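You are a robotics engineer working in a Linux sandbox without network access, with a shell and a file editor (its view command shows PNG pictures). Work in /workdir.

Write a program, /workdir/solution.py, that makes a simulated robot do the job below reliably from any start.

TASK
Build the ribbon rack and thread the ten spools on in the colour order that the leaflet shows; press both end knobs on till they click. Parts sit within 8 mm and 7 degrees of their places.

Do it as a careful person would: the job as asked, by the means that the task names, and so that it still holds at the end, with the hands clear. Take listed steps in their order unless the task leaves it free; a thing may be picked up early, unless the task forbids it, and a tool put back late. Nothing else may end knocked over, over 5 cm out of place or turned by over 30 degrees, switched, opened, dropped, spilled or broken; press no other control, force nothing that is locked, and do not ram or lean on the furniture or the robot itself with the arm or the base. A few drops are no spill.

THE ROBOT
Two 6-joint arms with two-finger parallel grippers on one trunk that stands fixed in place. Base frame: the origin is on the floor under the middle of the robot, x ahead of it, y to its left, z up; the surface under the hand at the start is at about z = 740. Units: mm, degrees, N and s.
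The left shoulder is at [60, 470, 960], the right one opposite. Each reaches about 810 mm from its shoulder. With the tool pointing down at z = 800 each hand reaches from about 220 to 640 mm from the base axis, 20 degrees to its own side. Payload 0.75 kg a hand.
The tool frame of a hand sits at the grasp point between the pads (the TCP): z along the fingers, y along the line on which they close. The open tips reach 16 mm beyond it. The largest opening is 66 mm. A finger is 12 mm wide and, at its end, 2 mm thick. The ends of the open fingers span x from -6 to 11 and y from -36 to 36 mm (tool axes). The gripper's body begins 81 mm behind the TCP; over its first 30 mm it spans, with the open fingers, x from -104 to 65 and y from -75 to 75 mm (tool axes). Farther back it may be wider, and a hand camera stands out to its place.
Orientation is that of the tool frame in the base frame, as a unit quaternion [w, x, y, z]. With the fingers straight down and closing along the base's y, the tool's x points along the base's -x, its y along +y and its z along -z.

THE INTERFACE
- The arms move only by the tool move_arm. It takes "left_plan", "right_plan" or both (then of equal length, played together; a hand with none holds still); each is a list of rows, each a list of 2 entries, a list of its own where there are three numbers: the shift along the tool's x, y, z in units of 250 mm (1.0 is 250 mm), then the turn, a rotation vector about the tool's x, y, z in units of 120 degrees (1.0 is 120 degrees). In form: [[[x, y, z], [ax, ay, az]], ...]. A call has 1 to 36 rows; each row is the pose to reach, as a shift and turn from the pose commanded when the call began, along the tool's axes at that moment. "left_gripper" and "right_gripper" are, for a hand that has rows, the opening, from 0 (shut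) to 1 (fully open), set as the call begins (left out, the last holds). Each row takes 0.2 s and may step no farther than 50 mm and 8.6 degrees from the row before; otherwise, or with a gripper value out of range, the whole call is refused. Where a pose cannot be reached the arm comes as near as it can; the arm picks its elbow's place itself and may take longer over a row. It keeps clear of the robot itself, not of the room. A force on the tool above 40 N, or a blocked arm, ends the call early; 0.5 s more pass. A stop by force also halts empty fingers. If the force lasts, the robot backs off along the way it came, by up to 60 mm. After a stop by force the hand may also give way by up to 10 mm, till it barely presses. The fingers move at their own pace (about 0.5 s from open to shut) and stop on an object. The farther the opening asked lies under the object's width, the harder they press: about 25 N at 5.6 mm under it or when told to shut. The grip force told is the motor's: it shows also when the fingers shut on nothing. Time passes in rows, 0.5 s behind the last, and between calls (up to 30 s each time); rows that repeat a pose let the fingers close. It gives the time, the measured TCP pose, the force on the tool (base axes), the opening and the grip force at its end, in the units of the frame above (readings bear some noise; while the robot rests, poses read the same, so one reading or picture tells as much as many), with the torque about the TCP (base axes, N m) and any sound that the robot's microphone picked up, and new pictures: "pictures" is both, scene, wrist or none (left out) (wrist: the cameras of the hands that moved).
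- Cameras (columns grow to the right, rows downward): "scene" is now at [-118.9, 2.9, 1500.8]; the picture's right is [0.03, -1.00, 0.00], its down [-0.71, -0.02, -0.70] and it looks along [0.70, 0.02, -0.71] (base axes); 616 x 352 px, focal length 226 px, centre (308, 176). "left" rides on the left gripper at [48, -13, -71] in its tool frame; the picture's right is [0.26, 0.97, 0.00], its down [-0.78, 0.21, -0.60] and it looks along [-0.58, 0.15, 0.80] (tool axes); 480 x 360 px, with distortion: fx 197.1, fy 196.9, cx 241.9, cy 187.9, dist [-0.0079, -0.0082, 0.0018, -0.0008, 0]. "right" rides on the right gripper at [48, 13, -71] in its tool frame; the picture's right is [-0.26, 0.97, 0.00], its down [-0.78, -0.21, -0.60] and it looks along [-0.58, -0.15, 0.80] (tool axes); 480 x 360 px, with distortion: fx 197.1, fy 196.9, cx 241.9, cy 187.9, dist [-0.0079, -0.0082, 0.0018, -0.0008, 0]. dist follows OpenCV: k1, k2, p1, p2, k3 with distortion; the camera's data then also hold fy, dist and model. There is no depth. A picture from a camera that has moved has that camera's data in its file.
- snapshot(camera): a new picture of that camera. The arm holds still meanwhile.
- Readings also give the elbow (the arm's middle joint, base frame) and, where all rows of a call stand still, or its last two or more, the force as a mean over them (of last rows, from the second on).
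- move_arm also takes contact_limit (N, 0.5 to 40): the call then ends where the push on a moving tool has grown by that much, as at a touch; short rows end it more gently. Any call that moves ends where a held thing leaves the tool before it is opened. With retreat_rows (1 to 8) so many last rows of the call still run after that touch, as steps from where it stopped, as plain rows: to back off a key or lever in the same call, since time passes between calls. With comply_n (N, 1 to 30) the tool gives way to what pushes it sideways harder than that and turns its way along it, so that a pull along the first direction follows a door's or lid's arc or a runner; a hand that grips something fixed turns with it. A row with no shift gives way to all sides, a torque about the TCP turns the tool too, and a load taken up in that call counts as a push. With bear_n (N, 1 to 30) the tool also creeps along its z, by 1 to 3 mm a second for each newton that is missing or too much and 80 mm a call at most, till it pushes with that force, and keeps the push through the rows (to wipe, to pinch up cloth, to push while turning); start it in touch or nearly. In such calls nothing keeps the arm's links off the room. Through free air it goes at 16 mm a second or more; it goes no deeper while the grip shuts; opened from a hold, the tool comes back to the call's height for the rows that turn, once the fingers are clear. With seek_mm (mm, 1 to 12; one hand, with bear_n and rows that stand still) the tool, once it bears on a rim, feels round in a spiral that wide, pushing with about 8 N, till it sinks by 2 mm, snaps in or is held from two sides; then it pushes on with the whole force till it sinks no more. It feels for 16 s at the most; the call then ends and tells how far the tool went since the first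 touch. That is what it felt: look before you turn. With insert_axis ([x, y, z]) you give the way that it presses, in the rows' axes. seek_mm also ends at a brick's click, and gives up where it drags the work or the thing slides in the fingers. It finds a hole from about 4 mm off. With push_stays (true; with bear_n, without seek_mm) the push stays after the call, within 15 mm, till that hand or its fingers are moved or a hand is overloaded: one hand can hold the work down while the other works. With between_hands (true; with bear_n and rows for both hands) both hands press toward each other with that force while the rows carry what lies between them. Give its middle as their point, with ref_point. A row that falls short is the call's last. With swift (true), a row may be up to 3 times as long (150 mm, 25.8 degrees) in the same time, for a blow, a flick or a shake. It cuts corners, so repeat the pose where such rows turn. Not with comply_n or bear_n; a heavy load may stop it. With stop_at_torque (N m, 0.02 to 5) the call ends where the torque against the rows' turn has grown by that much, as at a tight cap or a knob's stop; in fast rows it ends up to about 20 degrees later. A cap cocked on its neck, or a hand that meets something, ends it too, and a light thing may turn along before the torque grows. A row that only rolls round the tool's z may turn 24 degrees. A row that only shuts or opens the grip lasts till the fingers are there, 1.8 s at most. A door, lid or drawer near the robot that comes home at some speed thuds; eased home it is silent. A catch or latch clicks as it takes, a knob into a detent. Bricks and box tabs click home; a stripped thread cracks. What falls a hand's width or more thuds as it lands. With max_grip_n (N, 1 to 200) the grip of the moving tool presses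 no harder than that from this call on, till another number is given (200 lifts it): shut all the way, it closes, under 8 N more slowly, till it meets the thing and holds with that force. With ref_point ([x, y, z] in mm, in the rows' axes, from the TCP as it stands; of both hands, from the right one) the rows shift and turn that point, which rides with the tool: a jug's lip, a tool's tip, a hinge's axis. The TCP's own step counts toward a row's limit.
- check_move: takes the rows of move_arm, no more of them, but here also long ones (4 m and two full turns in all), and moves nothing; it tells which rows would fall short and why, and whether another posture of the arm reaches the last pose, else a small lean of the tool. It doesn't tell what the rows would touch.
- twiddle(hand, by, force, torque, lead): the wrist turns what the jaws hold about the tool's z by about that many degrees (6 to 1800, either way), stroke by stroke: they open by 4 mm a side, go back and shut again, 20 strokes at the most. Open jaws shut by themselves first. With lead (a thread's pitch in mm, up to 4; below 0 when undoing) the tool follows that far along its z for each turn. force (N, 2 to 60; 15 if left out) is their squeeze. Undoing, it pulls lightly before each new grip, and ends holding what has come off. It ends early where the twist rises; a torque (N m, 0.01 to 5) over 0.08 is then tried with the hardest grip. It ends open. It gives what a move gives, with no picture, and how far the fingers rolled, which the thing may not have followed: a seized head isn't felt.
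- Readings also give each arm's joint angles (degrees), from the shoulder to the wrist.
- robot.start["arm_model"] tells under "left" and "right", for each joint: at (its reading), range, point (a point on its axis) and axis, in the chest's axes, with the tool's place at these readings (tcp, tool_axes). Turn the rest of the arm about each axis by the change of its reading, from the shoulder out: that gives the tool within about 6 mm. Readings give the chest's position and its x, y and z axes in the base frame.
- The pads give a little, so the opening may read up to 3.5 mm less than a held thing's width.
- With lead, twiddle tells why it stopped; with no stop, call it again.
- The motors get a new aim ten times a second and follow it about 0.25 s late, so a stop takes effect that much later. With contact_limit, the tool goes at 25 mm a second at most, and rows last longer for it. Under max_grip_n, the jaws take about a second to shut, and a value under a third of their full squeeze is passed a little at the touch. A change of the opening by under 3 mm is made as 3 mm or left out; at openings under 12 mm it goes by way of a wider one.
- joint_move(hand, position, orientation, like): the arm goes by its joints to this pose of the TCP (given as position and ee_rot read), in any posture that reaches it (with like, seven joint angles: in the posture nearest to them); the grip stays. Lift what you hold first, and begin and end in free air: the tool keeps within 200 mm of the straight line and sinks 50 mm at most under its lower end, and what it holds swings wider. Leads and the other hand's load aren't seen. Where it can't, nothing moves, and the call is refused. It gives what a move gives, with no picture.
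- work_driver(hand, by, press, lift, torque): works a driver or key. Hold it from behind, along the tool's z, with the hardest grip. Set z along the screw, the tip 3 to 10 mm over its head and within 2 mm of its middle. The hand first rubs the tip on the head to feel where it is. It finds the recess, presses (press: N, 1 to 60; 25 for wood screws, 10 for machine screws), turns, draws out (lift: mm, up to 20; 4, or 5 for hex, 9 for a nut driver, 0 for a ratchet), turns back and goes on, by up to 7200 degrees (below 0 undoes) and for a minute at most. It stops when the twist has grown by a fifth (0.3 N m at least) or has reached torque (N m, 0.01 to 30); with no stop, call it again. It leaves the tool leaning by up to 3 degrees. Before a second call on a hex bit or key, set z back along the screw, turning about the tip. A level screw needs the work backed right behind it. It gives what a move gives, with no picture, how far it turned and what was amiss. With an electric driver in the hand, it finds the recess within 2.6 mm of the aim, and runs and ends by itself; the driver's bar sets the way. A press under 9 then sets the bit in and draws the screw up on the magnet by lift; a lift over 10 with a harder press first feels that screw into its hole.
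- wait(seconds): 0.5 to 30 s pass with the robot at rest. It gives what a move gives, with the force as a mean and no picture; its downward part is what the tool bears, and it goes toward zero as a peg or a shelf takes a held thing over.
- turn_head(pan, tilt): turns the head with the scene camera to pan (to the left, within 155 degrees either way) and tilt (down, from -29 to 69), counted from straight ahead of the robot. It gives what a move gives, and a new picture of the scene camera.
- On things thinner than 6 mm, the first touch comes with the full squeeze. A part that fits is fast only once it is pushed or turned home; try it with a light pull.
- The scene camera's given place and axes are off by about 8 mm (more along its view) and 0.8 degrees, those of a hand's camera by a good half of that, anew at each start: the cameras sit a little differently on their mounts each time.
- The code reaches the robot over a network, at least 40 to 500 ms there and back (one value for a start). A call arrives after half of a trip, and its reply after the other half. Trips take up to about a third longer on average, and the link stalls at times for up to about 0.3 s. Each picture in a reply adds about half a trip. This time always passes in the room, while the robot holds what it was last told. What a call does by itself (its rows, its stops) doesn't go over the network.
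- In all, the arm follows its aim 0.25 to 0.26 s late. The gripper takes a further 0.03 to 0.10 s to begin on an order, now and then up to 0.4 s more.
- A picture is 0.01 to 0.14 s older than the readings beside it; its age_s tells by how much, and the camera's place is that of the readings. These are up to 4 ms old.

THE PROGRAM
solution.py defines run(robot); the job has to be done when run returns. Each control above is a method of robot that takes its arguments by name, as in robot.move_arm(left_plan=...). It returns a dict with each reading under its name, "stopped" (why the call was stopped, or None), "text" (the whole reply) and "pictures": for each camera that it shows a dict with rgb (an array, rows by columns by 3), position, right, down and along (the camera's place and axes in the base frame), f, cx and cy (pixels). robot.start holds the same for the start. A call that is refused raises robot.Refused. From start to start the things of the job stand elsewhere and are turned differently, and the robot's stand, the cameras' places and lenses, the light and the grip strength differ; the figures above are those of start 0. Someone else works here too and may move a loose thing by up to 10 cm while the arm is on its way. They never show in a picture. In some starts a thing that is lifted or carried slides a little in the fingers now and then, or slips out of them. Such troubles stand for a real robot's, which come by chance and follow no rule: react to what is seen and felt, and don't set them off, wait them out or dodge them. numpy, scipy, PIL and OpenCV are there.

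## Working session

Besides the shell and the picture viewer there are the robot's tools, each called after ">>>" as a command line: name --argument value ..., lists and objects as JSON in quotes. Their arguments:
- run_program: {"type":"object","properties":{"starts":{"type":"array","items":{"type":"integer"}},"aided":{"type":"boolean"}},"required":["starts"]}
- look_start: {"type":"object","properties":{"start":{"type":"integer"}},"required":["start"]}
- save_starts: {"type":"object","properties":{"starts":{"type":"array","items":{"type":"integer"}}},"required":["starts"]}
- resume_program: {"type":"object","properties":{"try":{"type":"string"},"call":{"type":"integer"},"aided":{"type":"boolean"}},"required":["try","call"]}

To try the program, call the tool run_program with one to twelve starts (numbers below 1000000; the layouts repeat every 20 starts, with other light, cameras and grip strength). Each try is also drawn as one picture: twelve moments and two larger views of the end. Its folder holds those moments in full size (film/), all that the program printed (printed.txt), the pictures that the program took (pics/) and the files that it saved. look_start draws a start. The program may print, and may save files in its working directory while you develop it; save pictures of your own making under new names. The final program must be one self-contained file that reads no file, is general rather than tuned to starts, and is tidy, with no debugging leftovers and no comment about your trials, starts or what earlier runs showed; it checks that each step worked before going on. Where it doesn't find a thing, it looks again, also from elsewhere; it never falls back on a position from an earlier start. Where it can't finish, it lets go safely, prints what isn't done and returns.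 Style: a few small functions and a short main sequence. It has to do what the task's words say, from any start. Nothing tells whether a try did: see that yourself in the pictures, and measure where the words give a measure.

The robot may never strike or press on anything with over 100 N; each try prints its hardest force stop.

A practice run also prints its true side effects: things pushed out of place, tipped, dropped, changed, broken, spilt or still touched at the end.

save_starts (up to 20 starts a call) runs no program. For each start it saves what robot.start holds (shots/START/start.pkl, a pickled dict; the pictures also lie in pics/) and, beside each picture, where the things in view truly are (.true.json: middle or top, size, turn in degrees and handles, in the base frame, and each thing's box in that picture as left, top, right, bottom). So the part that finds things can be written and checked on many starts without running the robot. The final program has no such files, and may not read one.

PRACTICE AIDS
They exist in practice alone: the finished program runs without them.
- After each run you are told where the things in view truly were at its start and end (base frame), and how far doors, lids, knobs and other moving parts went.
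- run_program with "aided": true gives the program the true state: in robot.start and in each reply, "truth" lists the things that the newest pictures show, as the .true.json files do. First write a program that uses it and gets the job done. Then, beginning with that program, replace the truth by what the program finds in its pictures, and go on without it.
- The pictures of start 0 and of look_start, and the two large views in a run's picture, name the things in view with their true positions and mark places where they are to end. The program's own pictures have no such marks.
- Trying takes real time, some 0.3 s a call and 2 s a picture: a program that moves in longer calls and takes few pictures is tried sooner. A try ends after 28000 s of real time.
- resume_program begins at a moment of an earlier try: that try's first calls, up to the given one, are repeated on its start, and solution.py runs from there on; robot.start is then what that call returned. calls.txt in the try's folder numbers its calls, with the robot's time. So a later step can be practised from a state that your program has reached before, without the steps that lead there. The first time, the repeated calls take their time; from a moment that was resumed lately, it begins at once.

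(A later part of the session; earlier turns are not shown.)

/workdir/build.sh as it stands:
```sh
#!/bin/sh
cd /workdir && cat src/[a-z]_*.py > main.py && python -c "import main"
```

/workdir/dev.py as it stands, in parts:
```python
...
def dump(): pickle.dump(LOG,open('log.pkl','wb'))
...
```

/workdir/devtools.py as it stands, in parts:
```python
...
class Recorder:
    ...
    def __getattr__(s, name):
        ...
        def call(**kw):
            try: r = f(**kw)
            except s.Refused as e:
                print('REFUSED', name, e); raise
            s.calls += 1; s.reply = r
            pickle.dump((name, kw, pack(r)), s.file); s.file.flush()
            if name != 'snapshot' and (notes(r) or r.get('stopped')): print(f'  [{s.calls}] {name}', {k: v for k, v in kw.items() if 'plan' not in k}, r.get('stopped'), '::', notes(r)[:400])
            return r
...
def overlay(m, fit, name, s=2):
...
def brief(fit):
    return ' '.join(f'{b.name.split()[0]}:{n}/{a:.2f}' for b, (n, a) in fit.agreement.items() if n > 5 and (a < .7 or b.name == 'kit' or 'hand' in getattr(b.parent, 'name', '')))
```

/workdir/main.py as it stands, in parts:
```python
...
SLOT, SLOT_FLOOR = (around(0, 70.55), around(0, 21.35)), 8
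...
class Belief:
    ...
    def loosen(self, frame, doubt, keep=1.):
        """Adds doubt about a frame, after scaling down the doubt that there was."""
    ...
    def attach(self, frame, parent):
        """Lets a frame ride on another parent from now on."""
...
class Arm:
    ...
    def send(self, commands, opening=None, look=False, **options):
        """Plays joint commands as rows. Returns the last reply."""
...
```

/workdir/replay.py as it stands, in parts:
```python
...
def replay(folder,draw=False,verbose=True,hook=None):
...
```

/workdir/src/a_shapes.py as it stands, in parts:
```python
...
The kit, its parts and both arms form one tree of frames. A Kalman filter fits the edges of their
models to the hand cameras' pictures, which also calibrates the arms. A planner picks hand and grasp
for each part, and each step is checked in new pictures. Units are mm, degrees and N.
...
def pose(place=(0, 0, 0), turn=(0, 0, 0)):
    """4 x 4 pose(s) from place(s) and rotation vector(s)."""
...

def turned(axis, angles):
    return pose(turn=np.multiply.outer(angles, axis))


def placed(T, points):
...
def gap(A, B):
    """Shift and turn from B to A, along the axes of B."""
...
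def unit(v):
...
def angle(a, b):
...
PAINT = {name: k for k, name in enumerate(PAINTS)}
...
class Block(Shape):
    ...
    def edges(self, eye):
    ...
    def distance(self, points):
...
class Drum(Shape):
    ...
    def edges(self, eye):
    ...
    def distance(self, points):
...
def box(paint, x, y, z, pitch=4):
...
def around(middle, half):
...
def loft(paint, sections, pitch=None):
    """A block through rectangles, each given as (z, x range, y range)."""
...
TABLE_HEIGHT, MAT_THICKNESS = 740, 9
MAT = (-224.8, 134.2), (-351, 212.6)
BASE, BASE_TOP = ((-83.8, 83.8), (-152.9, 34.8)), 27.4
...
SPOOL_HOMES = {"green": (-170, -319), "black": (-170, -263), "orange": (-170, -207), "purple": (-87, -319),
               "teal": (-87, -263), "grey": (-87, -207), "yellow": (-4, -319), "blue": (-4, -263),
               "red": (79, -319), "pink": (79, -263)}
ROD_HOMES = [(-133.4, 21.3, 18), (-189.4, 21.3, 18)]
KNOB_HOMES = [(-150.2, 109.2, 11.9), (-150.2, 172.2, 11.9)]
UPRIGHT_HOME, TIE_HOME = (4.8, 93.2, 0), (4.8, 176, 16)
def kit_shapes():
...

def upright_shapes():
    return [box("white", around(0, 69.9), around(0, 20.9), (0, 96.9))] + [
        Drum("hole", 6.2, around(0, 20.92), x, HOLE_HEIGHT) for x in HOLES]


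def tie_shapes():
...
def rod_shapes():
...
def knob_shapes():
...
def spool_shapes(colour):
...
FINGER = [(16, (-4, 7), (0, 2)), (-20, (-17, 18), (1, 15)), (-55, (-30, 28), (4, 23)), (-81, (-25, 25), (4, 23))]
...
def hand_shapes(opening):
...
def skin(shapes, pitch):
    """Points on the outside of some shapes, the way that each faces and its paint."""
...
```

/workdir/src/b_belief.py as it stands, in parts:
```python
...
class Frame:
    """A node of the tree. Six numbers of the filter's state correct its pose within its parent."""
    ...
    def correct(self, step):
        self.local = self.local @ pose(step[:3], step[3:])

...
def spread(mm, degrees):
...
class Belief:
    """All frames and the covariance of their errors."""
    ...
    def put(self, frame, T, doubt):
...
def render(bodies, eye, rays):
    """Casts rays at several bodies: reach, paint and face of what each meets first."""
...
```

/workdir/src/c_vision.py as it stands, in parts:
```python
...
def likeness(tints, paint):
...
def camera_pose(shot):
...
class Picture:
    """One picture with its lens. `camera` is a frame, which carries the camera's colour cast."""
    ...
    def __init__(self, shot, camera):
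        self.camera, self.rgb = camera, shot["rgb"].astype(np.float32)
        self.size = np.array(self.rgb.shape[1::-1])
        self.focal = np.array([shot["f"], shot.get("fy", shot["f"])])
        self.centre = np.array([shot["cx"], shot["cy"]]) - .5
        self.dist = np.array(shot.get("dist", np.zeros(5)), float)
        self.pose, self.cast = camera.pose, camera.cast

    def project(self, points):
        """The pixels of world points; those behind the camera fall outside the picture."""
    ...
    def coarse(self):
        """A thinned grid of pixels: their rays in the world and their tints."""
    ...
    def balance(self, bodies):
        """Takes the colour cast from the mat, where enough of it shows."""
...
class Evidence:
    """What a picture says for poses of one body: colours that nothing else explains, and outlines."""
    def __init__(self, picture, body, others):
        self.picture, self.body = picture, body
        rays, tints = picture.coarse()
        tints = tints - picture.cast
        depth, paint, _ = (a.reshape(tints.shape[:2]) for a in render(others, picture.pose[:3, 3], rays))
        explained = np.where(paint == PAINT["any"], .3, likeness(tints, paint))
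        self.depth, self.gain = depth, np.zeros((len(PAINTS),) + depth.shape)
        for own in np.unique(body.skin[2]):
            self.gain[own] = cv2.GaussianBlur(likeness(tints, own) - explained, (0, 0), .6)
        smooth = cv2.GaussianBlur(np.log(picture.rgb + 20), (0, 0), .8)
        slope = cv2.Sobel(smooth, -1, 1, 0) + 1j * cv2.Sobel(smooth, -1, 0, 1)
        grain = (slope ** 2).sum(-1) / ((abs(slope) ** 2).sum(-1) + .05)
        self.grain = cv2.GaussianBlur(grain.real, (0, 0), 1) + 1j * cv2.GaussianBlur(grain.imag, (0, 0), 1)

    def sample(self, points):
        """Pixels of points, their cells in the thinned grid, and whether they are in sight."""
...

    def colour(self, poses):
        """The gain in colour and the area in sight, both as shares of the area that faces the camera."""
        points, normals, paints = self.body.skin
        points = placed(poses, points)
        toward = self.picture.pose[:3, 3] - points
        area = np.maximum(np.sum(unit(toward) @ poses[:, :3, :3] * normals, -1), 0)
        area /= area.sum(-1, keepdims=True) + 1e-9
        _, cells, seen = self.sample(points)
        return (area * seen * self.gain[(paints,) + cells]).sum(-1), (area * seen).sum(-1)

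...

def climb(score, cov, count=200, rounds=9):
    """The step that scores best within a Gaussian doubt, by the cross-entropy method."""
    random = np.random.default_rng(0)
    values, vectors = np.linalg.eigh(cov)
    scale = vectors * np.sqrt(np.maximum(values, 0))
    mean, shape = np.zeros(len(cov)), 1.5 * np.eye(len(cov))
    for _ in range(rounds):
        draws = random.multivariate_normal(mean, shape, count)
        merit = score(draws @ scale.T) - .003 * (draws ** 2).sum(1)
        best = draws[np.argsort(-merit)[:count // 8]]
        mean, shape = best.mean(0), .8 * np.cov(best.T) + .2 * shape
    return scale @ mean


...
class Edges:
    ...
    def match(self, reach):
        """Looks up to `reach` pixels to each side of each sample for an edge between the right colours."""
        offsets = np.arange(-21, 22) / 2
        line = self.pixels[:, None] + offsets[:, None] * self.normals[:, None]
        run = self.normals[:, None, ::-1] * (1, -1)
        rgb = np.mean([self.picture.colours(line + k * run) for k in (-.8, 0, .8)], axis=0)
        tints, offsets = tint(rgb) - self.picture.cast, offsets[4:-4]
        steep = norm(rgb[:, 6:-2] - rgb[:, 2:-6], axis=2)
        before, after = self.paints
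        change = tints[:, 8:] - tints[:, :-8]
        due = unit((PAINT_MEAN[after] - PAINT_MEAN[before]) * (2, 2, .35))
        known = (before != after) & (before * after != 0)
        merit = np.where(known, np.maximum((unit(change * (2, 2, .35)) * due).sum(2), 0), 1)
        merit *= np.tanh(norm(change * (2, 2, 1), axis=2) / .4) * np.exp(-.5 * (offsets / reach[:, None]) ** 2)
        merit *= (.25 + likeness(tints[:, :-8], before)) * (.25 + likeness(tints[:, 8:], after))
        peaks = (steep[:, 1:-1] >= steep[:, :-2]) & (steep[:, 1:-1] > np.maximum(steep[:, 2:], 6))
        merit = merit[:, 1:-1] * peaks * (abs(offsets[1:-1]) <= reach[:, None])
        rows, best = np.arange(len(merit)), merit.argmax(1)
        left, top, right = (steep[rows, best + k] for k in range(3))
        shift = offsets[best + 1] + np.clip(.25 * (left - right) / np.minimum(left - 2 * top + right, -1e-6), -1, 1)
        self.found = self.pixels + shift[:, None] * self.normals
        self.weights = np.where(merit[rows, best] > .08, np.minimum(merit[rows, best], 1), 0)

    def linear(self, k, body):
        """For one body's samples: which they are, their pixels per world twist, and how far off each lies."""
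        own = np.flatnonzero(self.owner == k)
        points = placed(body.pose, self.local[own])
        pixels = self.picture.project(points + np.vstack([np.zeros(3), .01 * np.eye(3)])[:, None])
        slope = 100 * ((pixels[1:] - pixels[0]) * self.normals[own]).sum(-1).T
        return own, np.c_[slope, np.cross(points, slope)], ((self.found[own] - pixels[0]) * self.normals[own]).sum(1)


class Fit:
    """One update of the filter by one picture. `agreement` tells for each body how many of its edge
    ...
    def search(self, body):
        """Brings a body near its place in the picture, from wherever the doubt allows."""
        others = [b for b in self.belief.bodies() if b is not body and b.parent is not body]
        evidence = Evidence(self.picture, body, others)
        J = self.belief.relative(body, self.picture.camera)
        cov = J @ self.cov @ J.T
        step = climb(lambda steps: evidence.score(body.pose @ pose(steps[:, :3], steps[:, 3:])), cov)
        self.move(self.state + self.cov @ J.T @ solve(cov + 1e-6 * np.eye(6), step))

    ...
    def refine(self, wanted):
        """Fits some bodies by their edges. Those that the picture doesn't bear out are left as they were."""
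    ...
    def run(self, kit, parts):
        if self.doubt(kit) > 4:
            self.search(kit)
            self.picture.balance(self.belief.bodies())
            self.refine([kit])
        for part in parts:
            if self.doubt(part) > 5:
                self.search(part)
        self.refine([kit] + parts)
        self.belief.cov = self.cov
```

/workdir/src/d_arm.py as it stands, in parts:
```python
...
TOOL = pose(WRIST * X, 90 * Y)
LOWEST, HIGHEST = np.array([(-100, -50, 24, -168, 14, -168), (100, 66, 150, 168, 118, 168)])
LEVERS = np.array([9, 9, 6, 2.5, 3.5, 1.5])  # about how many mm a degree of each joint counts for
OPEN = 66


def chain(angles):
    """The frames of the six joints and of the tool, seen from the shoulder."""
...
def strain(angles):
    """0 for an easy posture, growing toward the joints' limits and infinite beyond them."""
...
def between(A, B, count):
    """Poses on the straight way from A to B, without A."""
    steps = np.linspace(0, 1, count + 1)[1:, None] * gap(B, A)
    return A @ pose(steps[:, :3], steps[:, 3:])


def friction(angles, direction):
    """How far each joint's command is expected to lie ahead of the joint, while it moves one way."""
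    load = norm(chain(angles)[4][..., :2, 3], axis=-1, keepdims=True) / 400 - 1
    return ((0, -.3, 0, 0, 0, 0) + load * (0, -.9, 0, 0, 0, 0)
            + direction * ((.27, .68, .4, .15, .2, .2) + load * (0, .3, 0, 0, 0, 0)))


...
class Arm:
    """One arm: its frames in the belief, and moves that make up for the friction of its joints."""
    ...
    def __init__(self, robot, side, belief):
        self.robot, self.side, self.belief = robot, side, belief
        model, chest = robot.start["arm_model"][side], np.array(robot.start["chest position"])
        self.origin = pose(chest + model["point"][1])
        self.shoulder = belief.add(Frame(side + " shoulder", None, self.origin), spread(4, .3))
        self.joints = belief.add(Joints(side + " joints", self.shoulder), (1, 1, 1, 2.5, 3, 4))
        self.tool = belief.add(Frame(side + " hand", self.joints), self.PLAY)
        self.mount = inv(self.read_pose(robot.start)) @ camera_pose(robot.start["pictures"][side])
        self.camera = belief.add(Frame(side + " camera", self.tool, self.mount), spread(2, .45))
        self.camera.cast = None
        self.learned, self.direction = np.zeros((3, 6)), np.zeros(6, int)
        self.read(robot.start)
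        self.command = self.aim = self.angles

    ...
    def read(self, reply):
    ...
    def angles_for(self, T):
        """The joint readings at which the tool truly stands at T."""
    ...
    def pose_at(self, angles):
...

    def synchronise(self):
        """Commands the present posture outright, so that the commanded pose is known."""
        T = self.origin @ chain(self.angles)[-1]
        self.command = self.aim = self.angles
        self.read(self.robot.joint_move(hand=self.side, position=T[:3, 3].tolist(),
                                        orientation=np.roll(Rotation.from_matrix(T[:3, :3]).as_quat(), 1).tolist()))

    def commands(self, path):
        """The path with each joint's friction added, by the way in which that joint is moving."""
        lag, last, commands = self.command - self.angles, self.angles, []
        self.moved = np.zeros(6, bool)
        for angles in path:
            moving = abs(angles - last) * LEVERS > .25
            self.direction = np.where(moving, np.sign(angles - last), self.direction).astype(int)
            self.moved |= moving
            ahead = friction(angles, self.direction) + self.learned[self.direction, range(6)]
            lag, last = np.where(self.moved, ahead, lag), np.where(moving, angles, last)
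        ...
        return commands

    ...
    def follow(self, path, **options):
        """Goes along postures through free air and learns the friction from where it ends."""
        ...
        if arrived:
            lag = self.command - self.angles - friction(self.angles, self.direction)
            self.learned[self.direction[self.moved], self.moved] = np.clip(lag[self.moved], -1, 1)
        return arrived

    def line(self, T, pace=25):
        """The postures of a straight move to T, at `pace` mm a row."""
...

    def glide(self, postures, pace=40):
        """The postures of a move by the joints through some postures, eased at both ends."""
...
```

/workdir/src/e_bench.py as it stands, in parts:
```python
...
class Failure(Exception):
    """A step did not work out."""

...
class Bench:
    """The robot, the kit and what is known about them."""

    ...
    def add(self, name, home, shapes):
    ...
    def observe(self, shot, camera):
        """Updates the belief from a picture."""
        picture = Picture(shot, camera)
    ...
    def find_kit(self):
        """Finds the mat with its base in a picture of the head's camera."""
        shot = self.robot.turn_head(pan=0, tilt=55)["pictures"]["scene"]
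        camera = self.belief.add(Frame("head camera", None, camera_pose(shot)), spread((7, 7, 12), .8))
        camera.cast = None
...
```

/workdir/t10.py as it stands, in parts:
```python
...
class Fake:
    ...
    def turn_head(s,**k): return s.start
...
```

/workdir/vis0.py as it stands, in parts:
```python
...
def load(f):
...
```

```bash
cd /workdir && python - <<'E'
s=open('src/d_arm.py').read()
s=s.replace('''    return ((0, -.3, 0, 0, 0, 0) + load * (0, -.9, 0, 0, 0, 0)
            + direction * ((.27, .68, .4, .15, .2, .2) + load * (0, .3, 0, 0, 0, 0)))
''','''    return ((0, -.95, -.4, 0, 0, 0) + load * (0, -.75, -.4, 0, 0, 0)
            + direction * ((.3, .65, .4, .15, .15, .22) + load * (.1, .75, .3, 0, 0, 0)))
''')
s=s.replace("moving = abs(angles - last) * LEVERS > .25","moving = abs(angles - last) * LEVERS > .45")
s=s.replace('''            lag = self.command - self.angles - friction(self.angles, self.direction)
            self.learned[self.direction[self.moved], self.moved] = np.clip(lag[self.moved], -1, 1)
''','''            surprise = np.clip(self.aim - self.angles, -.7, .7) * self.moved
            self.learned[self.direction, range(6)] += (.4, .4, .4, .25, .25, .25) * surprise
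''')
s=s.replace("(100, 66, 150, 168, 118, 168)","(100, 66, 150, 168, 110, 168)")
s=s.replace('''    def line(self, T, pace=25):''','''    def settle(self, tolerance=1., point=np.zeros(3)):
        """Corrects what the last move left over, until a point of the tool's frame is where it should be."""
        for _ in range(6):
            miss = gap(chain(self.angles)[-1] @ pose(point), chain(self.aim)[-1] @ pose(point))
            if max(norm(miss[:3]), 1.2 * norm(miss[3:])) < tolerance or not self.follow([self.aim]):
                break

    def line(self, T, pace=25):''')
s=s.replace('''        self.camera.cast = None
''','''        self.camera.cast = self.held = None
''')
s=s.replace('''    def synchronise(self):''','''    def forearm(self):
        return Frame("forearm", self.shoulder, self.joints.frames[3], FOREARM_SHAPES)

    def synchronise(self):''')
s=s.replace('''OPEN = 66
''','''FOREARM_SHAPES = [box("hand", (-50, 345), around(0, 45), around(0, 45), None)]
OPEN = 66
''')
open('src/d_arm.py','w').write(s)

s=open('src/c_vision.py').read()
a=s.index("    def colour(self, poses):"); b=s.index("def climb(")
s=s[:a]+'''    def colour(self, poses, every=1):
        """The gain in colour and the area in sight, both as shares of the area that faces the camera."""
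        points, normals, paints = (column[::every] for column in self.body.skin)
        points = placed(poses, points)
        area = np.maximum(np.sum((self.picture.pose[:3, 3] - points) @ poses[:, :3, :3] * normals, -1), 0)
        area /= area.sum(-1, keepdims=True) + 1e-9
        _, cells, seen = self.sample(points)
        return (area * seen * self.gain[(paints,) + cells]).sum(-1), (area * seen).sum(-1)

    def outline(self, poses, every=1):
        """How well the picture's edges run along those of the body, from -1 to 1."""
        eye = placed(inv(poses[0]), self.picture.pose[None, :3, 3])[0]
        points, tangents = (np.vstack(a) for a in zip(*[shape.edges(eye) for shape in self.body.shapes]))
        some = np.linspace(0, len(points) - 1, 140 // every).astype(int)
        pixels, _, seen = self.sample(placed(poses, points[some]))
        run = unit(self.picture.project(placed(poses, points[some] + tangents[some] / 10)) - pixels) @ (1, 1j)
        grain = self.grain[tuple(np.moveaxis(pixels[..., ::-1] + .5, -1, 0).astype(int))]
        return (-(grain * run.conj() ** 2).real * seen).mean(-1)


def merit(evidences, poses, every=1):
    """What several pictures say for each pose, by the part of the body that they show."""
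    total, sight = 0, .7
    for evidence in evidences:
        gain, seen = evidence.colour(poses, every)
        total, sight = total + gain + evidence.outline(poses, every), sight + seen
    return total / sight


'''+s[b:]
s=s.replace('''        merit = score(draws @ scale.T) - .003 * (draws ** 2).sum(1)
        best = draws[np.argsort(-merit)[:count // 8]]''','''        best = draws[np.argsort(.002 * (draws ** 2).sum(1) - score(draws @ scale.T))[:count // 8]]''')
s=s.replace("step = climb(lambda steps: evidence.score(body.pose @ pose(steps[:, :3], steps[:, 3:])), cov)","step = climb(lambda steps: merit([evidence], body.pose @ stepped(steps)), cov)")
a=s.index("        merit = np.where(known"); b=s.index("    def linear(")
s=s[:a]+s[a:b].replace("merit","fit")+s[b:]
s=s.replace('''        self.picture, self.body = picture, body
        rays, tints''','''        self.picture, self.body, picture.pose = picture, body, picture.camera.pose
        rays, tints''')
s=s.replace('''        self.refine([kit] + parts)
        self.belief.cov = self.cov
''','''        self.refine([kit] + parts)
        self.belief.cov = self.cov
        self.judge()

    def judge(self):
        """Sorts the bodies that should show clearly into those that are there and those that are not."""
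        bodies = self.belief.bodies()
        rays, tints = self.picture.coarse()
        _, paint, face = render(bodies, self.picture.pose[:3, 3], rays)
        alike = likeness(tints.reshape(-1, 3) - self.picture.cast, paint)
        self.present, self.absent, self.colour = set(), set(), {}
        for body, (count, share) in self.agreement.items():
            cells = (face // 100 == bodies.index(body)) & (paint != PAINT["any"])
            if count >= 15 and cells.sum() >= 10:
                self.colour[body] = colour = alike[cells].mean()
                if share >= .4 and colour > .35:
                    self.present.add(body)
                elif share < .3 or colour < .25:
                    self.absent.add(body)
''')
open('src/c_vision.py','w').write(s)

s=open('src/a_shapes.py').read()
s=s.replace('''def turned(axis, angles):''','''def stepped(steps):
    """Pose(s) from shift and turn in one vector."""
    return pose(steps[..., :3], steps[..., 3:])


def turned(axis, angles):''')
open('src/a_shapes.py','w').write(s)
s=open('src/b_belief.py').read()
s=s.replace("self.local @ pose(step[:3], step[3:])","self.local @ stepped(step)")
open('src/b_belief.py','w').write(s)
s=open('src/d_arm.py').read()
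s=s.replace('''    steps = np.linspace(0, 1, count + 1)[1:, None] * gap(B, A)
    return A @ pose(steps[:, :3], steps[:, 3:])
''','''    return A @ stepped(np.linspace(0, 1, count + 1)[1:, None] * gap(B, A))
''')
open('src/d_arm.py','w').write(s)
s=open('devtools.py').read()
s=s.replace("""{n}/{a:.2f}' for b, (n, a) in fit.agreement.items() if n > 5 and (a < .7 or b.name == 'kit' or 'hand' in getattr(b.parent, 'name', '')))""","""{n}/{a:.2f}/{fit.colour.get(b, -1):.2f}{"" if b in fit.present else "!" if b in fit.absent else "?"}' for b, (n, a) in fit.agreement.items() if b in fit.absent or b.name == 'kit' or b in FOCUS or 'hand' in getattr(b.parent, 'name', ''))
FOCUS = []""")
open('devtools.py','w').write(s)
E
cat > src/e_parts.py <<'E'


# ---------------------------------------------------------------- parts and their grips

DOWN = turned(Y, 180)
HALF_TURNS = pose(turn=180 * np.array([0 * X, Z, X, Y]))
ROLLS = turned(Y, np.arange(0, 360, 15))
TIP = FINGER[0][0]


class Part(Frame):
    """A body with its ways to look the same, to lie on a flat top and to be gripped."""

    def __init__(self, name, parent, local, shapes, symmetries=(), rests=(), grips=()):
        super().__init__(name, parent, local, shapes)
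        size = np.ptp(np.vstack([shape.corners for shape in shapes]), axis=0)
        self.skin = skin(shapes, np.sqrt(size @ np.roll(size, 1) / 130))
        self.model, self.symmetries, self.rests = shapes, np.array(symmetries), rests
        self.grips, self.widths, self.costs = (np.array([grip[k] for grip in grips]) for k in range(3))


def grip(place, heading, pitch, depth):
    """A tool pose from above, turned by `heading`, pitched about the line on which the fingers close,
    with the tips `depth` beyond a place."""
    return pose(place, heading * Z) @ DOWN @ turned(Y, pitch) @ pose((depth - TIP) * Z)


def drum_grips(y, width, headings, depths):
    return [(grip(y * Y, heading, pitch, depth), width, (pitch / 70) ** 2 + (max(depths) - depth) / 10)
            for heading in headings for pitch in range(-75, 76, 15) for depth in depths]


def make_upright(kit):
    grips = [(grip((0, 0, 72), 0, pitch, 14), 42, (pitch / 40) ** 2) for pitch in range(-50, 51, 10)]
    return Part("upright", kit, pose(UPRIGHT_HOME), upright_shapes(), HALF_TURNS[:2], [0 * X], grips)


def make_tie(kit):
    grips = [(grip((x, 0, 4), 0, pitch, 10), 7.6, (pitch / 60) ** 2 + abs(x) / 40)
             for x in (-20, 0, 20) for pitch in range(-75, 76, 15)]
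    return Part("tie bar", kit, pose(TIE_HOME), tie_shapes(), HALF_TURNS, [0 * X, 90 * X], grips)


def make_rod(kit, home):
    return Part("rod", kit, pose(home), rod_shapes(), ROLLS, [2.2 * X], drum_grips(-75, 11, (90, -90), (7, 11)))


def make_knob(kit, home):
    return Part("knob", kit, pose(home), knob_shapes(), ROLLS, [0 * X, 90 * X, -90 * X],
                drum_grips(0, 24, (90, -90), (3, 6, 9)))


def make_spool(kit, colour):
    symmetries = np.concatenate([ROLLS, HALF_TURNS[1] @ ROLLS])
    return Part(colour + " spool", kit, pose((*SPOOL_HOMES[colour], 23.4)), spool_shapes(colour), symmetries,
                [0 * X, 90 * X], drum_grips(0, 47, (90,), (7, 13)))


@functools.cache
def hand_points(opening):
    """Points all over the hand, closer together on the fingers."""
    shapes = hand_shapes(opening)
    pitches = [24] * 4 + [6, 14] * 2
    return np.vstack([points for shape, pitch in zip(shapes, pitches)
                      for points in (shape.corners, skin([shape], pitch)[0])])


def clearance(bodies, poses, points, far=25):
    """For each pose: how near points that ride on it come to the bodies, up to `far`."""
    world = placed(poses, points).reshape(-1, 3)
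    nearest = np.full(len(poses), float(far))
    for body in bodies:
        T = body.pose
        corners = placed(T, np.vstack([shape.corners for shape in body.shapes]))
        near = np.flatnonzero(world[:, 2] < corners[:, 2].max() + far)
        near = near[(abs(world[near, :2] - (corners.max(0) + corners.min(0))[:2] / 2)
                     < np.ptp(corners, axis=0)[:2] / 2 + far).all(1)]
        local = (world[near] - T[:3, 3]) @ T[:3, :3]
        for shape in body.shapes:
            close = ((local > shape.corners.min(0) - far) & (local < shape.corners.max(0) + far)).all(1)
            np.minimum.at(nearest, near[close] // len(points), shape.distance(local[close]))
    return nearest


def crowding(room):
    """The cost of passing something at this distance."""
    return np.where(room < .3, np.inf, 3 * np.maximum(1 - room / 9, 0) ** 2 + .3 * (1 - room / 25))
E
git init -q 2>/dev/null; rm src/e_bench.py; cat > src/f_bench.py <<'E'


# ---------------------------------------------------------------- the bench

class Failure(Exception):
    """A step did not work out."""


PARKED = np.array([0, -15, 105, 0, 85, 0.])


class Bench:
    """The robot, the kit and what is known about them."""

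    def __init__(self, robot):
        self.robot, self.belief, self.pictures = robot, Belief(), []
        self.arms = [Arm(robot, side, self.belief) for side in ("left", "right")]
        self.kit = self.belief.add(Part("kit", None, pose((0, 0, TABLE_HEIGHT + MAT_THICKNESS)), kit_shapes()),
                                   spread(0, 0))
        self.room = Frame("room", self.kit, shapes=room_shapes())
        self.upright, self.tie = make_upright(self.kit), make_tie(self.kit)
        self.rods = [make_rod(self.kit, home) for home in ROD_HOMES]
        self.knobs = [make_knob(self.kit, home) for home in KNOB_HOMES]
        self.spools = {colour: make_spool(self.kit, colour) for colour in SPOOL_HOMES}
        self.parts = [self.upright, self.tie, *self.rods, *self.knobs, *self.spools.values()]
        for part in self.parts:
            self.belief.add(part, spread(1, (1, .01, 1)))
        self.upright.shapes = self.tie.shapes = ()

    def other(self, arm):
        return self.arms[arm is self.arms[0]]

    def at(self, *place):
        """A point of the kit's frame in the world."""
        return (self.kit.pose @ (*place, 1))[:3]

    # Seeing

    def observe(self, shot, camera):
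        """Updates the belief from a picture."""
        picture = Picture(shot, camera)
        fit = Fit(self.belief, picture)
        fit.run(self.kit, [part for part in self.parts if part.shapes])
        if self.kit in fit.present:
            picture.balance(self.belief.bodies())
            from_kit = inv(self.kit.pose)
            picture.camera = Frame(camera.name, self.kit, from_kit @ picture.pose)
            picture.hands = [Frame("hand", self.kit, from_kit @ arm.tool.pose, arm.tool.shapes) for arm in self.arms]
            self.pictures = self.pictures[-7:] + [picture]
        return fit

    def look(self, arm):
        shot, arm.shot = arm.shot or self.robot.snapshot(camera=arm.side)["pictures"][arm.side], None
        return self.observe(shot, arm.camera)

    def find_kit(self):
        """Finds the mat with its base in a picture of the head's camera."""
        shot = self.robot.turn_head(pan=0, tilt=55)["pictures"]["scene"]
        camera = self.belief.add(Frame("head camera", None, camera_pose(shot)), spread((7, 7, 12), .8))
        evidence = Evidence(Picture(shot, camera), self.kit, [arm.tool for arm in self.arms])
        grid = np.array(list(itertools.product(range(350, 750, 20), range(-200, 500, 20), [self.kit.pose[2, 3]])))
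        poses = np.concatenate([pose(grid, yaw * Z) for yaw in (-12, 0, 12)])
        self.belief.put(self.kit, poses[evidence.colour(poses)[0].argmax()], spread((10, 10, 2), (.2, .2, 5)))
        return self.observe(shot, camera)

    def view(self, arm, target, distance, unlike=(), room=20):
        """Takes a picture of a point from this far, along a line unlike some others."""
        sight = unit(arm.camera.local[:3, :3] @ (0, -.25, 1))
        turns = np.array(list(itertools.product(range(0, 360, 20), range(-60, 21, 10), (-20, 0, 20))))
        poses = turned(Z, turns[:, 0]) @ turned(Y, 180 + turns[:, 1]) @ turned(X, turns[:, 2])
        poses = pose(target) @ poses @ pose(-arm.camera.local[:3, 3] - distance * sight)
        lines, angles = poses[:, :3, :3] @ sight, arm.angles_for(poses)
        cost = self.cost(arm, poses, margin=room) + (angle(lines, -Z) / 60) ** 2 + norm(angles - arm.angles, axis=1) / 250
        cost += sum(2 * np.exp(-(angle(lines, line) / 30) ** 2) for line in unlike)
        cost += 3 * (render(self.obstacles(arm), target, -lines)[0] < distance - 30) * 0
        self.travel(arm, angles[self.best(cost)], look=True)
        return self.look(arm), lines[cost.argmin()]

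    def locate(self, part, middle, radius, pictures):
        """The likeliest pose of a part that lies near a point, and what the pictures say for it."""
        part.shapes = part.model
        others = [body for body in [self.kit] + self.parts if body is not part and body.shapes]
        evidences = [Evidence(picture, part, others + picture.hands) for picture in pictures]
        random = np.random.default_rng(len(pictures))
        places = np.c_[middle[:2] + random.uniform(-radius, radius, (20000, 2)), np.zeros(20000)]
        kit = placed(inv(self.kit.pose), places)
        places[:, 2] = self.at(0, 0, 0)[2] + np.where(within(kit, BASE), BASE_TOP, -MAT_THICKNESS * ~within(kit, MAT))
        poses = []
        for rest in part.rests:
            lying = pose(turn=rest)
            lift = -placed(lying, np.vstack([shape.corners for shape in part.shapes]))[:, 2].min()
            poses.append(pose(places + lift * Z, np.outer(random.uniform(0, 360, len(places)), Z)) @ lying)
        poses = np.concatenate(poses)
        for count, every, jitter in ((4000, 23, 4), (600, 7, 2.5), (150, 3, 1.5), (150, 1, 1), (150, 1, .5)):
            poses = poses[np.argsort(-merit(evidences, poses, every))[:count]]
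            steps = random.normal(size=(3, count, 6)) * spread(jitter, (jitter / 3, jitter / 3, jitter))
            shaken = pose(poses[:, :3, 3] + steps[..., :3], steps[..., 3:]) @ pose(-poses[:, :3, 3]) @ poses
            poses = np.concatenate([poses, *shaken])
        merits = merit(evidences, poses)
        return poses[merits.argmax()], merits.max()

    # Moving

    def obstacles(self, arm, ignore=()):
        other = self.other(arm)
        return [self.room, other.forearm()] + [body for body in self.belief.bodies() if body not in
                                               (arm.tool, arm.held, *ignore)]

    def cost(self, arm, poses, opening=None, ignore=(), margin=0):
        """How bad each tool pose is for the joints and for the hand's room; infinite where it can't be."""
        cost = strain(arm.angles_for(poses))
        good = np.isfinite(cost)
        points = hand_points(round(arm.opening if opening is None else opening))
        cost[good] += crowding(clearance(self.obstacles(arm, ignore), poses[good], points, 25 + margin) - margin)
        return cost

    @staticmethod
    def best(cost):
        if not np.isfinite(cost).any():
            raise Failure("no hand reaches there")
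        return np.unravel_index(cost.argmin(), cost.shape) if cost.ndim > 1 else cost.argmin()

    def travel(self, arm, goal, **options):
        """Moves to a posture by the joints, over whatever is in the way."""
        points = hand_points(round(max(arm.opening, options.get("opening") or 0)))
        if arm.held:
            points = np.vstack([points, placed(arm.held.local, arm.held.skin[0])])
        start, up = arm.angles, np.array([0, -1, 0, 0, 0, 0])
        routes = [[start + first * up, goal + last * up, goal]
                  for first, last in itertools.product((0, 6, 14, 28), repeat=2)]
        routes += [[np.r_[start[0], PARKED[1:3], start[3:]], np.r_[goal[0], PARKED[1:3], goal[3:]], goal + 10 * up, goal]]
        costs = []
        for route in routes:
            path = arm.glide(route, 20)
            room = clearance(self.obstacles(arm), arm.pose_at(path), points)
            ends = np.minimum(room[0] + .3 * norm((path - start) * LEVERS, axis=1),
                              room[-1] + .3 * norm((path - goal) * LEVERS, axis=1))
            costs.append(len(path) + 8 * np.maximum(np.minimum(ends, 20) - room, 0).max() + 1e4 * (room < np.minimum(ends, 4)).any())
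            if costs[-1] == len(path) and len(costs) == 1:
                break
        if min(costs) > 1e4:
            raise Failure("no free way")
        if not arm.follow(arm.glide(routes[np.argmin(costs)]), **options):
            raise Failure("the arm was stopped on its way")

    def park(self, arm):
        self.travel(arm, PARKED)
E
python - <<'E'
s=open('/workdir/src/a_shapes.py').read()
s=s.replace('''def upright_shapes():''','''def room_shapes():
    """What the hands keep clear of besides the kit: the table, the leaflets and the kits next to this one."""
    return [box("any", (-260, 400), (-900, 700), (-60, -MAT_THICKNESS), None),
            loft("any", [(-9, (158, 260), (-900, 700)), (215, (200, 260), (-900, 700))]),
            box("any", (-180, 160), (290, 700), (-9, 50), None), box("any", (-180, 160), (-900, -420), (-9, 30), None)]


def within(points, ranges):
    return np.all([(low < points[:, k]) & (points[:, k] < high) for k, (low, high) in enumerate(ranges)], axis=0)


def upright_shapes():''')
open('/workdir/src/a_shapes.py','w').write(s)
s=open('/workdir/src/c_vision.py').read()
s=s.replace('''        self.pose, self.cast = camera.pose, camera.cast
''','''        self.pose, self.cast = camera.pose, getattr(camera, "cast", None)
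        if self.cast is None:
            tints = self.coarse()[1].reshape(-1, 3)
            self.cast = np.median(tints[tints[:, 2] > np.median(tints[:, 2]) - .3], axis=0) - (.02, -.02, .25)
''')
open('/workdir/src/c_vision.py','w').write(s)
E
cat > src/z_main.py <<'E'


# ---------------------------------------------------------------- the job

def survey(bench):
    """Finds the kit, calibrates both arms on it and finds the parts that stand about freely."""
    for arm in bench.arms:
        arm.synchronise()
        arm.follow(arm.glide([PARKED]))
    bench.find_kit()
    left, right = bench.arms
    for arm, spots in ((right, [(-90, -200), (-20, -270), (-100, -230)]), (left, [(-60, -20), (-90, 130), (30, 140), (-20, 170)])):
        lines = []
        for spot in spots:
            lines.append(bench.view(arm, bench.at(*spot, 0), 310, lines, room=90)[1])
        if arm is right:
            bench.park(arm)
    for part in (bench.upright, bench.tie):
        T, score = bench.locate(part, part.pose[:3, 3], 170, bench.pictures[-4:])
        bench.belief.put(part, T, spread(2, 2))
        print(part.name, score, gap(T, bench.kit.pose))
    bench.look(left)


def run(robot):
    bench = Bench(robot)
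    survey(bench)
E
./build.sh && cat > t12.py <<'E'
import sys; from replay import *
b=replay(sys.argv[1],verbose=False) if 0 else None
pics=[]
def hook(k,b,fit):
    if 'left' in fit.picture.camera.name: pics.append(fit.picture)
b=replay(sys.argv[1],verbose=True,hook=hook)
for P in (pics[:4],pics[2:],pics[1::2]):
  b.upright.shapes=b.tie.shapes=()
  for part,home in ((b.upright,m.UPRIGHT_HOME),(b.tie,m.TIE_HOME)):
    t=time.time(); T,s=b.locate(part,b.at(*home),170,[p for p in P if hasattr(p,'hands')]); b.belief.put(part,T,m.spread(2,2)); print(part.name,round(s,2),m.gap(T,b.kit.pose),time.time()-t)
E
python t12.py runs/009_start0; python t12.py runs/009_start15
```

```text
5 head camera 0.6s kit:1717/0.83/0.59 play []
6 left camera 0.5s kit:937/0.82/0.66 play []
10 left camera 0.2s kit:921/0.62/0.54 red:34/0.41/0.25! pink:46/0.41/0.20! play []
14 left camera 0.2s kit:1053/0.89/0.68 play []
18 left camera 0.2s kit:838/0.86/0.62 play []
22 left camera 0.1s kit:665/0.84/0.64 play []
26 left camera 0.2s kit:938/0.65/0.56 red:45/0.69/0.19! pink:62/0.32/0.23! play []
31 right camera 0.5s kit:953/0.92/0.80 play []
35 right camera 0.2s kit:865/0.92/0.77 play []
39 right camera 0.2s kit:1088/0.93/0.74 play []
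43 right camera 0.2s kit:1007/0.90/0.77 play []
upright 0.84 [  5.68  91.3   -1.97   0.42   2.25 177.89] 1.5590438842773438
tie bar 0.88 [-74.84 182.41  15.71   0.2   -0.12 -56.37] 1.9766409397125244
upright 0.92 [  3.86  91.27   0.59   1.14   1.32 179.89] 1.4981904029846191
tie bar 0.98 [-74.78 181.94  16.1    0.18  -0.21 -54.54] 1.9625744819641113
upright 0.79 [   3.9    89.19    0.44   -0.87   -3.7  -179.74] 1.160308599472046
tie bar 0.87 [-75.14 180.61  11.32   2.71  -0.1  123.64] 1.5152461528778076
5 head camera 0.5s kit:1691/0.84/0.57 play []
6 left camera 0.4s kit:926/0.78/0.59 play []
10 left camera 0.2s kit:828/0.81/0.57 play []
14 left camera 0.2s kit:811/0.83/0.64 play []
18 left camera 0.2s kit:848/0.85/0.54 yellow:51/0.57/0.25! play []
22 left camera 0.1s kit:691/0.82/0.57 play []
26 left camera 0.2s kit:930/0.65/0.48 yellow:42/0.50/0.17! blue:78/0.46/0.18! red:50/0.66/0.17! pink:72/0.35/0.19! play []
31 right camera 0.5s kit:1243/0.79/0.71 play []
35 right camera 0.2s kit:1289/0.87/0.68 play []
39 right camera 0.3s kit:1483/0.81/0.66 play []
43 right camera 0.2s kit:1052/0.85/0.72 play []
upright 0.83 [ 6.74 89.83 -1.84 -1.41  0.51  0.54] 1.6571464538574219
tie bar 0.93 [-27.35 235.18   4.55  86.98   8.43   9.51] 2.04296875
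upright 0.83 [ 5.76 91.94  0.58 -1.42 -0.27  0.05] 1.5647292137145996
tie bar 0.92 [ -25.66  238.58   -3.3    13.71 -124.42 -120.21] 1.9945106506347656
upright 0.79 [ 3.52 89.08 -4.26 -2.09  2.31 -1.12] 1.1650280952453613
tie bar 0.81 [-25.94 239.42  -3.17  91.59   9.33   7.33] 1.5486743450164795
```

```bash
cd /workdir && python - <<'E'
s=open('src/f_bench.py').read()
s=s.replace("        cost += 3 * (render(self.obstacles(arm), target, -lines)[0] < distance - 30) * 0\n","        cost += 2 * (render([b for b in self.obstacles(arm) if b is not subject], target, -lines)[0] < distance)\n")
s=s.replace("def view(self, arm, target, distance, unlike=(), room=20):","def view(self, arm, target, distance, unlike=(), room=20, subject=None, along=-Z):")
s=s.replace("(angle(lines, -Z) / 60) ** 2","(angle(lines, along) / 60) ** 2")
s=s.replace("range(-60, 21, 10), (-20, 0, 20))","range(-60, 51, 10), (-20, 0, 20))")
s=s.replace("spread(jitter, (jitter / 3, jitter / 3, jitter))","spread(jitter, (jitter / 5, jitter / 5, jitter))")
s=s.replace('''        return [self.room, other.forearm()] + [body for body in self.belief.bodies() if body not in
                                               (arm.tool, arm.held, *ignore)]
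''','''        bodies = [body for body in self.belief.bodies() if body not in (arm.tool, arm.held, *ignore)]
        return [self.room, other.forearm()] + bodies
''')
s+='''
    def slide(self, arm, T, pace=15, **options):
        """Moves the tool straight to a pose through free air."""
        if not arm.follow(arm.line(T, pace), **options):
            raise Failure("the arm was stopped on its way")
'''
open('src/f_bench.py','w').write(s)
E
cat > src/g_handling.py <<'E'


# ---------------------------------------------------------------- picking and placing

HOVER = 70


def back(mm):
    return pose(-mm * Z)


def grip_costs(bench, arm, part, poses, opening, ignore=()):
    """The cost of each grip (columns) in each of a part's symmetric stances (rows), over some poses
    of the part. At the last of these the hand also has to come or go."""
    cost = np.zeros(len(part.symmetries) * len(part.grips))
    tools = [(T @ part.symmetries[:, None] @ part.grips).reshape(-1, 4, 4) for T in poses]
    cost += (angle(tools[-1][:, :3, 2], -Z) / 70) ** 4
    for T, weight in [(T, 1 / len(tools)) for T in tools] + [(tools[-1] @ back(mm), .3) for mm in (HOVER / 2, HOVER)]:
        good = cost < 8
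        cost[~good] = np.inf
        cost[good] += weight * bench.cost(arm, T[good], opening, ignore)
    return cost.reshape(len(part.symmetries), -1)


def choose(bench, part, goals):
    """The hand, its pose on the part and the part's width there that best suit picking and placing."""
    options = []
    for arm in bench.arms:
        other = bench.other(arm).tool
        take = grip_costs(bench, arm, part, [pose(40 * Z) @ part.pose, part.pose], min(part.widths[0] + 20, OPEN), [other])
        give = grip_costs(bench, arm, part, goals, part.widths[0] + 10, [part, other])
        total = take.min(0) + give.min(0) + part.costs
        k = total.argmin()
        options.append((total[k], arm, part.symmetries[take[:, k].argmin()] @ part.grips[k], part.widths[k]))
    return options[bench.best(np.array([option[0] for option in options]))][1:]


def holds(arm, width):
    return width - 4.5 < arm.opening < width + 2


def pick(bench, part, goals):
    """Picks a part up and returns the arm that holds it."""
    arm, hold, width = choose(bench, part, goals)
    bench.park(bench.other(arm))
    bench.travel(arm, arm.angles_for(part.pose @ hold @ back(HOVER)), opening=OPEN, look=True)
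    if part not in bench.look(arm).present:
        raise Failure(f"the {part.name} is not where it was")
    bench.slide(arm, part.pose @ hold @ back(22), opening=width + 20, look=True)
    if part in bench.look(arm).absent:
        raise Failure(f"the {part.name} is not where it was")
    bench.slide(arm, part.pose @ hold @ back(4), 10)
    arm.settle(2)
    bench.slide(arm, part.pose @ hold, 5)
    arm.settle(1.3)
    arm.send([arm.command] * 3, opening=0)
    if not holds(arm, width):
        raise Failure(f"the fingers missed the {part.name}")
    bench.belief.attach(part, arm.tool)
    bench.belief.loosen(part, spread(1.5, 2))
    arm.held, arm.width = part, width
    bench.slide(arm, pose(45 * Z) @ arm.tool.pose, 10, look=True)
    bench.look(arm)
    return arm


def stance(bench, arm, goals):
    """The symmetric stance in which the held part is best brought to some poses."""
    part = arm.held
    cost = sum(bench.cost(arm, T @ part.symmetries @ inv(part.local), arm.width + 10) for T in goals)
    tools = goals[-1] @ part.symmetries @ inv(part.local)
    cost += .3 * bench.cost(arm, tools @ back(HOVER), arm.width + 10) + len(goals) * (angle(tools[:, :3, 2], -Z) / 70) ** 4
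    return part.symmetries[bench.best(cost)]


def tool_for(arm, T):
    """Where the tool has to be for its part to be at T."""
    return T @ inv(arm.held.local)


def release(bench, arm, parent, doubt):
    part, arm.held = arm.held, None
    bench.belief.attach(part, parent)
    bench.belief.loosen(part, doubt)
    arm.send([arm.command] * 2, opening=arm.width + 14)
    bench.slide(arm, arm.tool.pose @ back(HOVER), 15, look=True)
    return bench.look(arm)
E
cat > src/z_main.py <<'E'


# ---------------------------------------------------------------- the job

def survey(bench):
    """Finds the kit, calibrates both arms on it and finds the parts that stand about freely."""
    for arm in bench.arms:
        arm.synchronise()
        arm.follow(arm.glide([PARKED]))
    bench.find_kit()
    left, right = bench.arms
    for arm, spots in ((right, [(-90, -200), (-20, -270), (-100, -230)]), (left, [(-60, -20), (-90, 130), (30, 140), (-20, 170)])):
        lines = []
        for spot in spots:
            lines.append(bench.view(arm, bench.at(*spot, 10), 310, lines, room=90)[1])
        if arm is right:
            bench.park(arm)
    for part in (bench.upright, bench.tie):
        T, score = bench.locate(part, part.pose[:3, 3], 170, bench.pictures[-4:])
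        bench.belief.put(part, T, spread(3, 2))
        print(part.name, score, gap(T, bench.kit.pose))
    bench.look(left)


def run(robot):
    bench = Bench(robot)
    survey(bench)
E
./build.sh
cat >> devtools.py <<'E'

def instrument(m, rec):
    """Logs looks, failures and lags of a run."""
    os.makedirs('ov', exist_ok=True); lags = []
    observe = m.Bench.observe
    def obs(self, shot, camera):
        t = time.time(); fit = observe(self, shot, camera)
        log(f'[{rec.calls}] {camera.name} {time.time()-t:.1f}s', brief(fit)); overlay(m, fit, f'ov/{rec.calls:03d}.jpg')
        return fit
    m.Bench.observe = obs
    follow = m.Arm.follow
    def fol(self, path, **kw):
        before = self.angles; ok = follow(self, path, **kw)
        lags.append((self.side, before, self.aim, self.command, self.angles, self.direction.copy(), self.moved.copy(), ok, len(path)))
        pickle.dump(lags, open('lags.pkl', 'wb'))
        log(f'   [{rec.calls}] {self.side[0]} n{len(path)} miss', (self.pose_at(self.angles)[:3, 3] - self.pose_at(self.aim)[:3, 3]).round(1), 'q', self.angles.round(), 'F', self.force, 'open', self.opening)
        return ok
    m.Arm.follow = fol
    pick = m.pick
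    def pk(bench, part, *a, **k):
        FOCUS[:] = [part]; log('== pick', part.name); return pick(bench, part, *a, **k)
    m.pick = pk
def log(*a):
    with open('log.txt', 'a') as f: print(*a, file=f)
def checkpoint(bench, name, **extra):
    rec = bench.robot; pics = bench.pictures
    for o in [bench] + bench.arms: o.robot = None
    bench.pictures = []
    pickle.dump((rec.calls, bench, extra), open(f'ck_{name}.pkl', 'wb'))
    bench.pictures = pics
    for o in [bench] + bench.arms: o.robot = rec
    log('## checkpoint', name, 'call', rec.calls)
def restore(path, rec=None):
    calls, bench, extra = pickle.load(open('/workdir/runs/' + path, 'rb'))
    if rec: rec.calls = calls
    for o in [bench] + bench.arms: o.robot = rec
    return bench
E
sed -i "s/if name != 'snapshot' and (notes(r) or r.get('stopped')): print(/if name != 'snapshot' and (notes(r) or r.get('stopped')): log(/" devtools.py
cat > solution.py <<'E'
import sys; sys.path.insert(0, '/workdir')
from devtools import *
import main as m
from main import *
def run(robot):
    rec = Recorder(robot); instrument(m, rec)
    bench = Bench(rec); survey(bench); checkpoint(bench, 'survey')
    part = bench.upright
    goals = [bench.kit.pose @ pose(z * Z) for z in (BASE_TOP + 15, SLOT_FLOOR)]
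    arm = m.pick(bench, part, goals)
    log('grip', gap(part.local, np.eye(4)))
    S = stance(bench, arm, goals)
    bench.travel(arm, arm.angles_for(tool_for(arm, goals[0] @ S)), look=True)
    bench.look(arm); log(gap(part.pose, bench.kit.pose))
    other = bench.other(arm)
    bench.view(other, bench.at(-30, -22, 35), 190, room=30, subject=part, along=unit(np.array([.4, 1, -.7])))
    log(gap(part.pose, bench.kit.pose))
    for k in range(2):
        bench.slide(arm, tool_for(arm, bench.kit.pose @ pose((BASE_TOP + 5) * Z) @ S), 5); arm.settle(.7)
        bench.look(arm); log(gap(part.pose, bench.kit.pose)); bench.look(other); log(gap(part.pose, bench.kit.pose))
    checkpoint(bench, 'above')
E
```

```text
(no output)
```

>>> run_program --starts '[0]'

```text
start 0: the program ran to its end; ended at 115 s after 39 calls; force stops 0; side effects: ribbon upright is still touched; picture: runs/010_start0/film.png
truly, at the start (base frame, mm): white upright middle [480.0, 251.0, 797.0], turned -90.0 degrees; headed rod middle [342.0, 104.0, 767.0], turned 0.0 degrees; blue ribbon spool middle [471.0, -105.0, 772.0], turned 0.0 degrees; purple ribbon spool middle [388.0, -161.0, 772.0], turned 0.0 degrees; pink ribbon spool middle [554.0, -105.0, 772.0], turned 0.0 degrees; grey ribbon spool middle [388.0, -49.0, 772.0], turned 0.0 degrees; black ribbon spool middle [305.0, -105.0, 772.0], turned 0.0 degrees; headed rod middle [286.0, 104.0, 767.0], turned 0.0 degrees; red ribbon spool middle [554.0, -161.0, 772.0], turned 0.0 degrees; orange ribbon spool middle [305.0, -49.0, 772.0], turned 0.0 degrees; yellow ribbon spool middle [471.0, -161.0, 772.0], turned 0.0 degrees; green ribbon spool middle [305.0, -161.0, 772.0], turned 0.0 degrees; teal ribbon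 spool middle [388.0, -105.0, 772.0], turned 0.0 degrees; white tie bar middle [400.0, 340.0, 765.0], turned 35.0 degrees; brown end knob middle [325.0, 330.0, 761.0], turned 0.0 degrees; brown end knob middle [325.0, 267.0, 761.0], turned 0.0 degrees
truly, at the end (base frame, mm): white upright middle [475.0, 158.0, 828.0], turned 90.0 degrees; headed rod middle [342.0, 104.0, 767.0], turned 0.0 degrees; blue ribbon spool middle [471.0, -106.0, 772.0], turned 0.0 degrees; purple ribbon spool middle [388.0, -162.0, 772.0], turned 0.0 degrees; grey ribbon spool middle [388.0, -50.0, 772.0], turned 0.0 degrees; black ribbon spool middle [305.0, -106.0, 772.0], turned 0.0 degrees; headed rod middle [286.0, 104.0, 767.0], turned 0.0 degrees; orange ribbon spool middle [305.0, -50.0, 772.0], turned 0.0 degrees; yellow ribbon spool middle [471.0, -162.0, 772.0], turned 0.0 degrees; green ribbon spool middle [305.0, -162.0, 772.0], turned 0.0 degrees; teal ribbon spool middle [388.0, -106.0, 772.0], turned 0.0 degrees; white tie bar middle [400.0, 340.0, 765.0], turned 35.0 degrees; brown end knob middle [325.0, 330.0, 761.0], turned 0.0 degrees; brown end knob middle [325.0, 267.0, 761.0], turned 0.0 degrees; weighted rack base middle [475.0, 98.0, 763.0], turned -90.0 degrees; purple project board middle [430.0, 88.0, 753.0], turned -90.0 degrees
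upright 0.8098517996816872 [  3.38  90.52  -0.29   1.02   1.75 178.44]
tie bar 0.8232839092177825 [-75.96 182.87  16.96  -0.69   1.11 -54.65]
```

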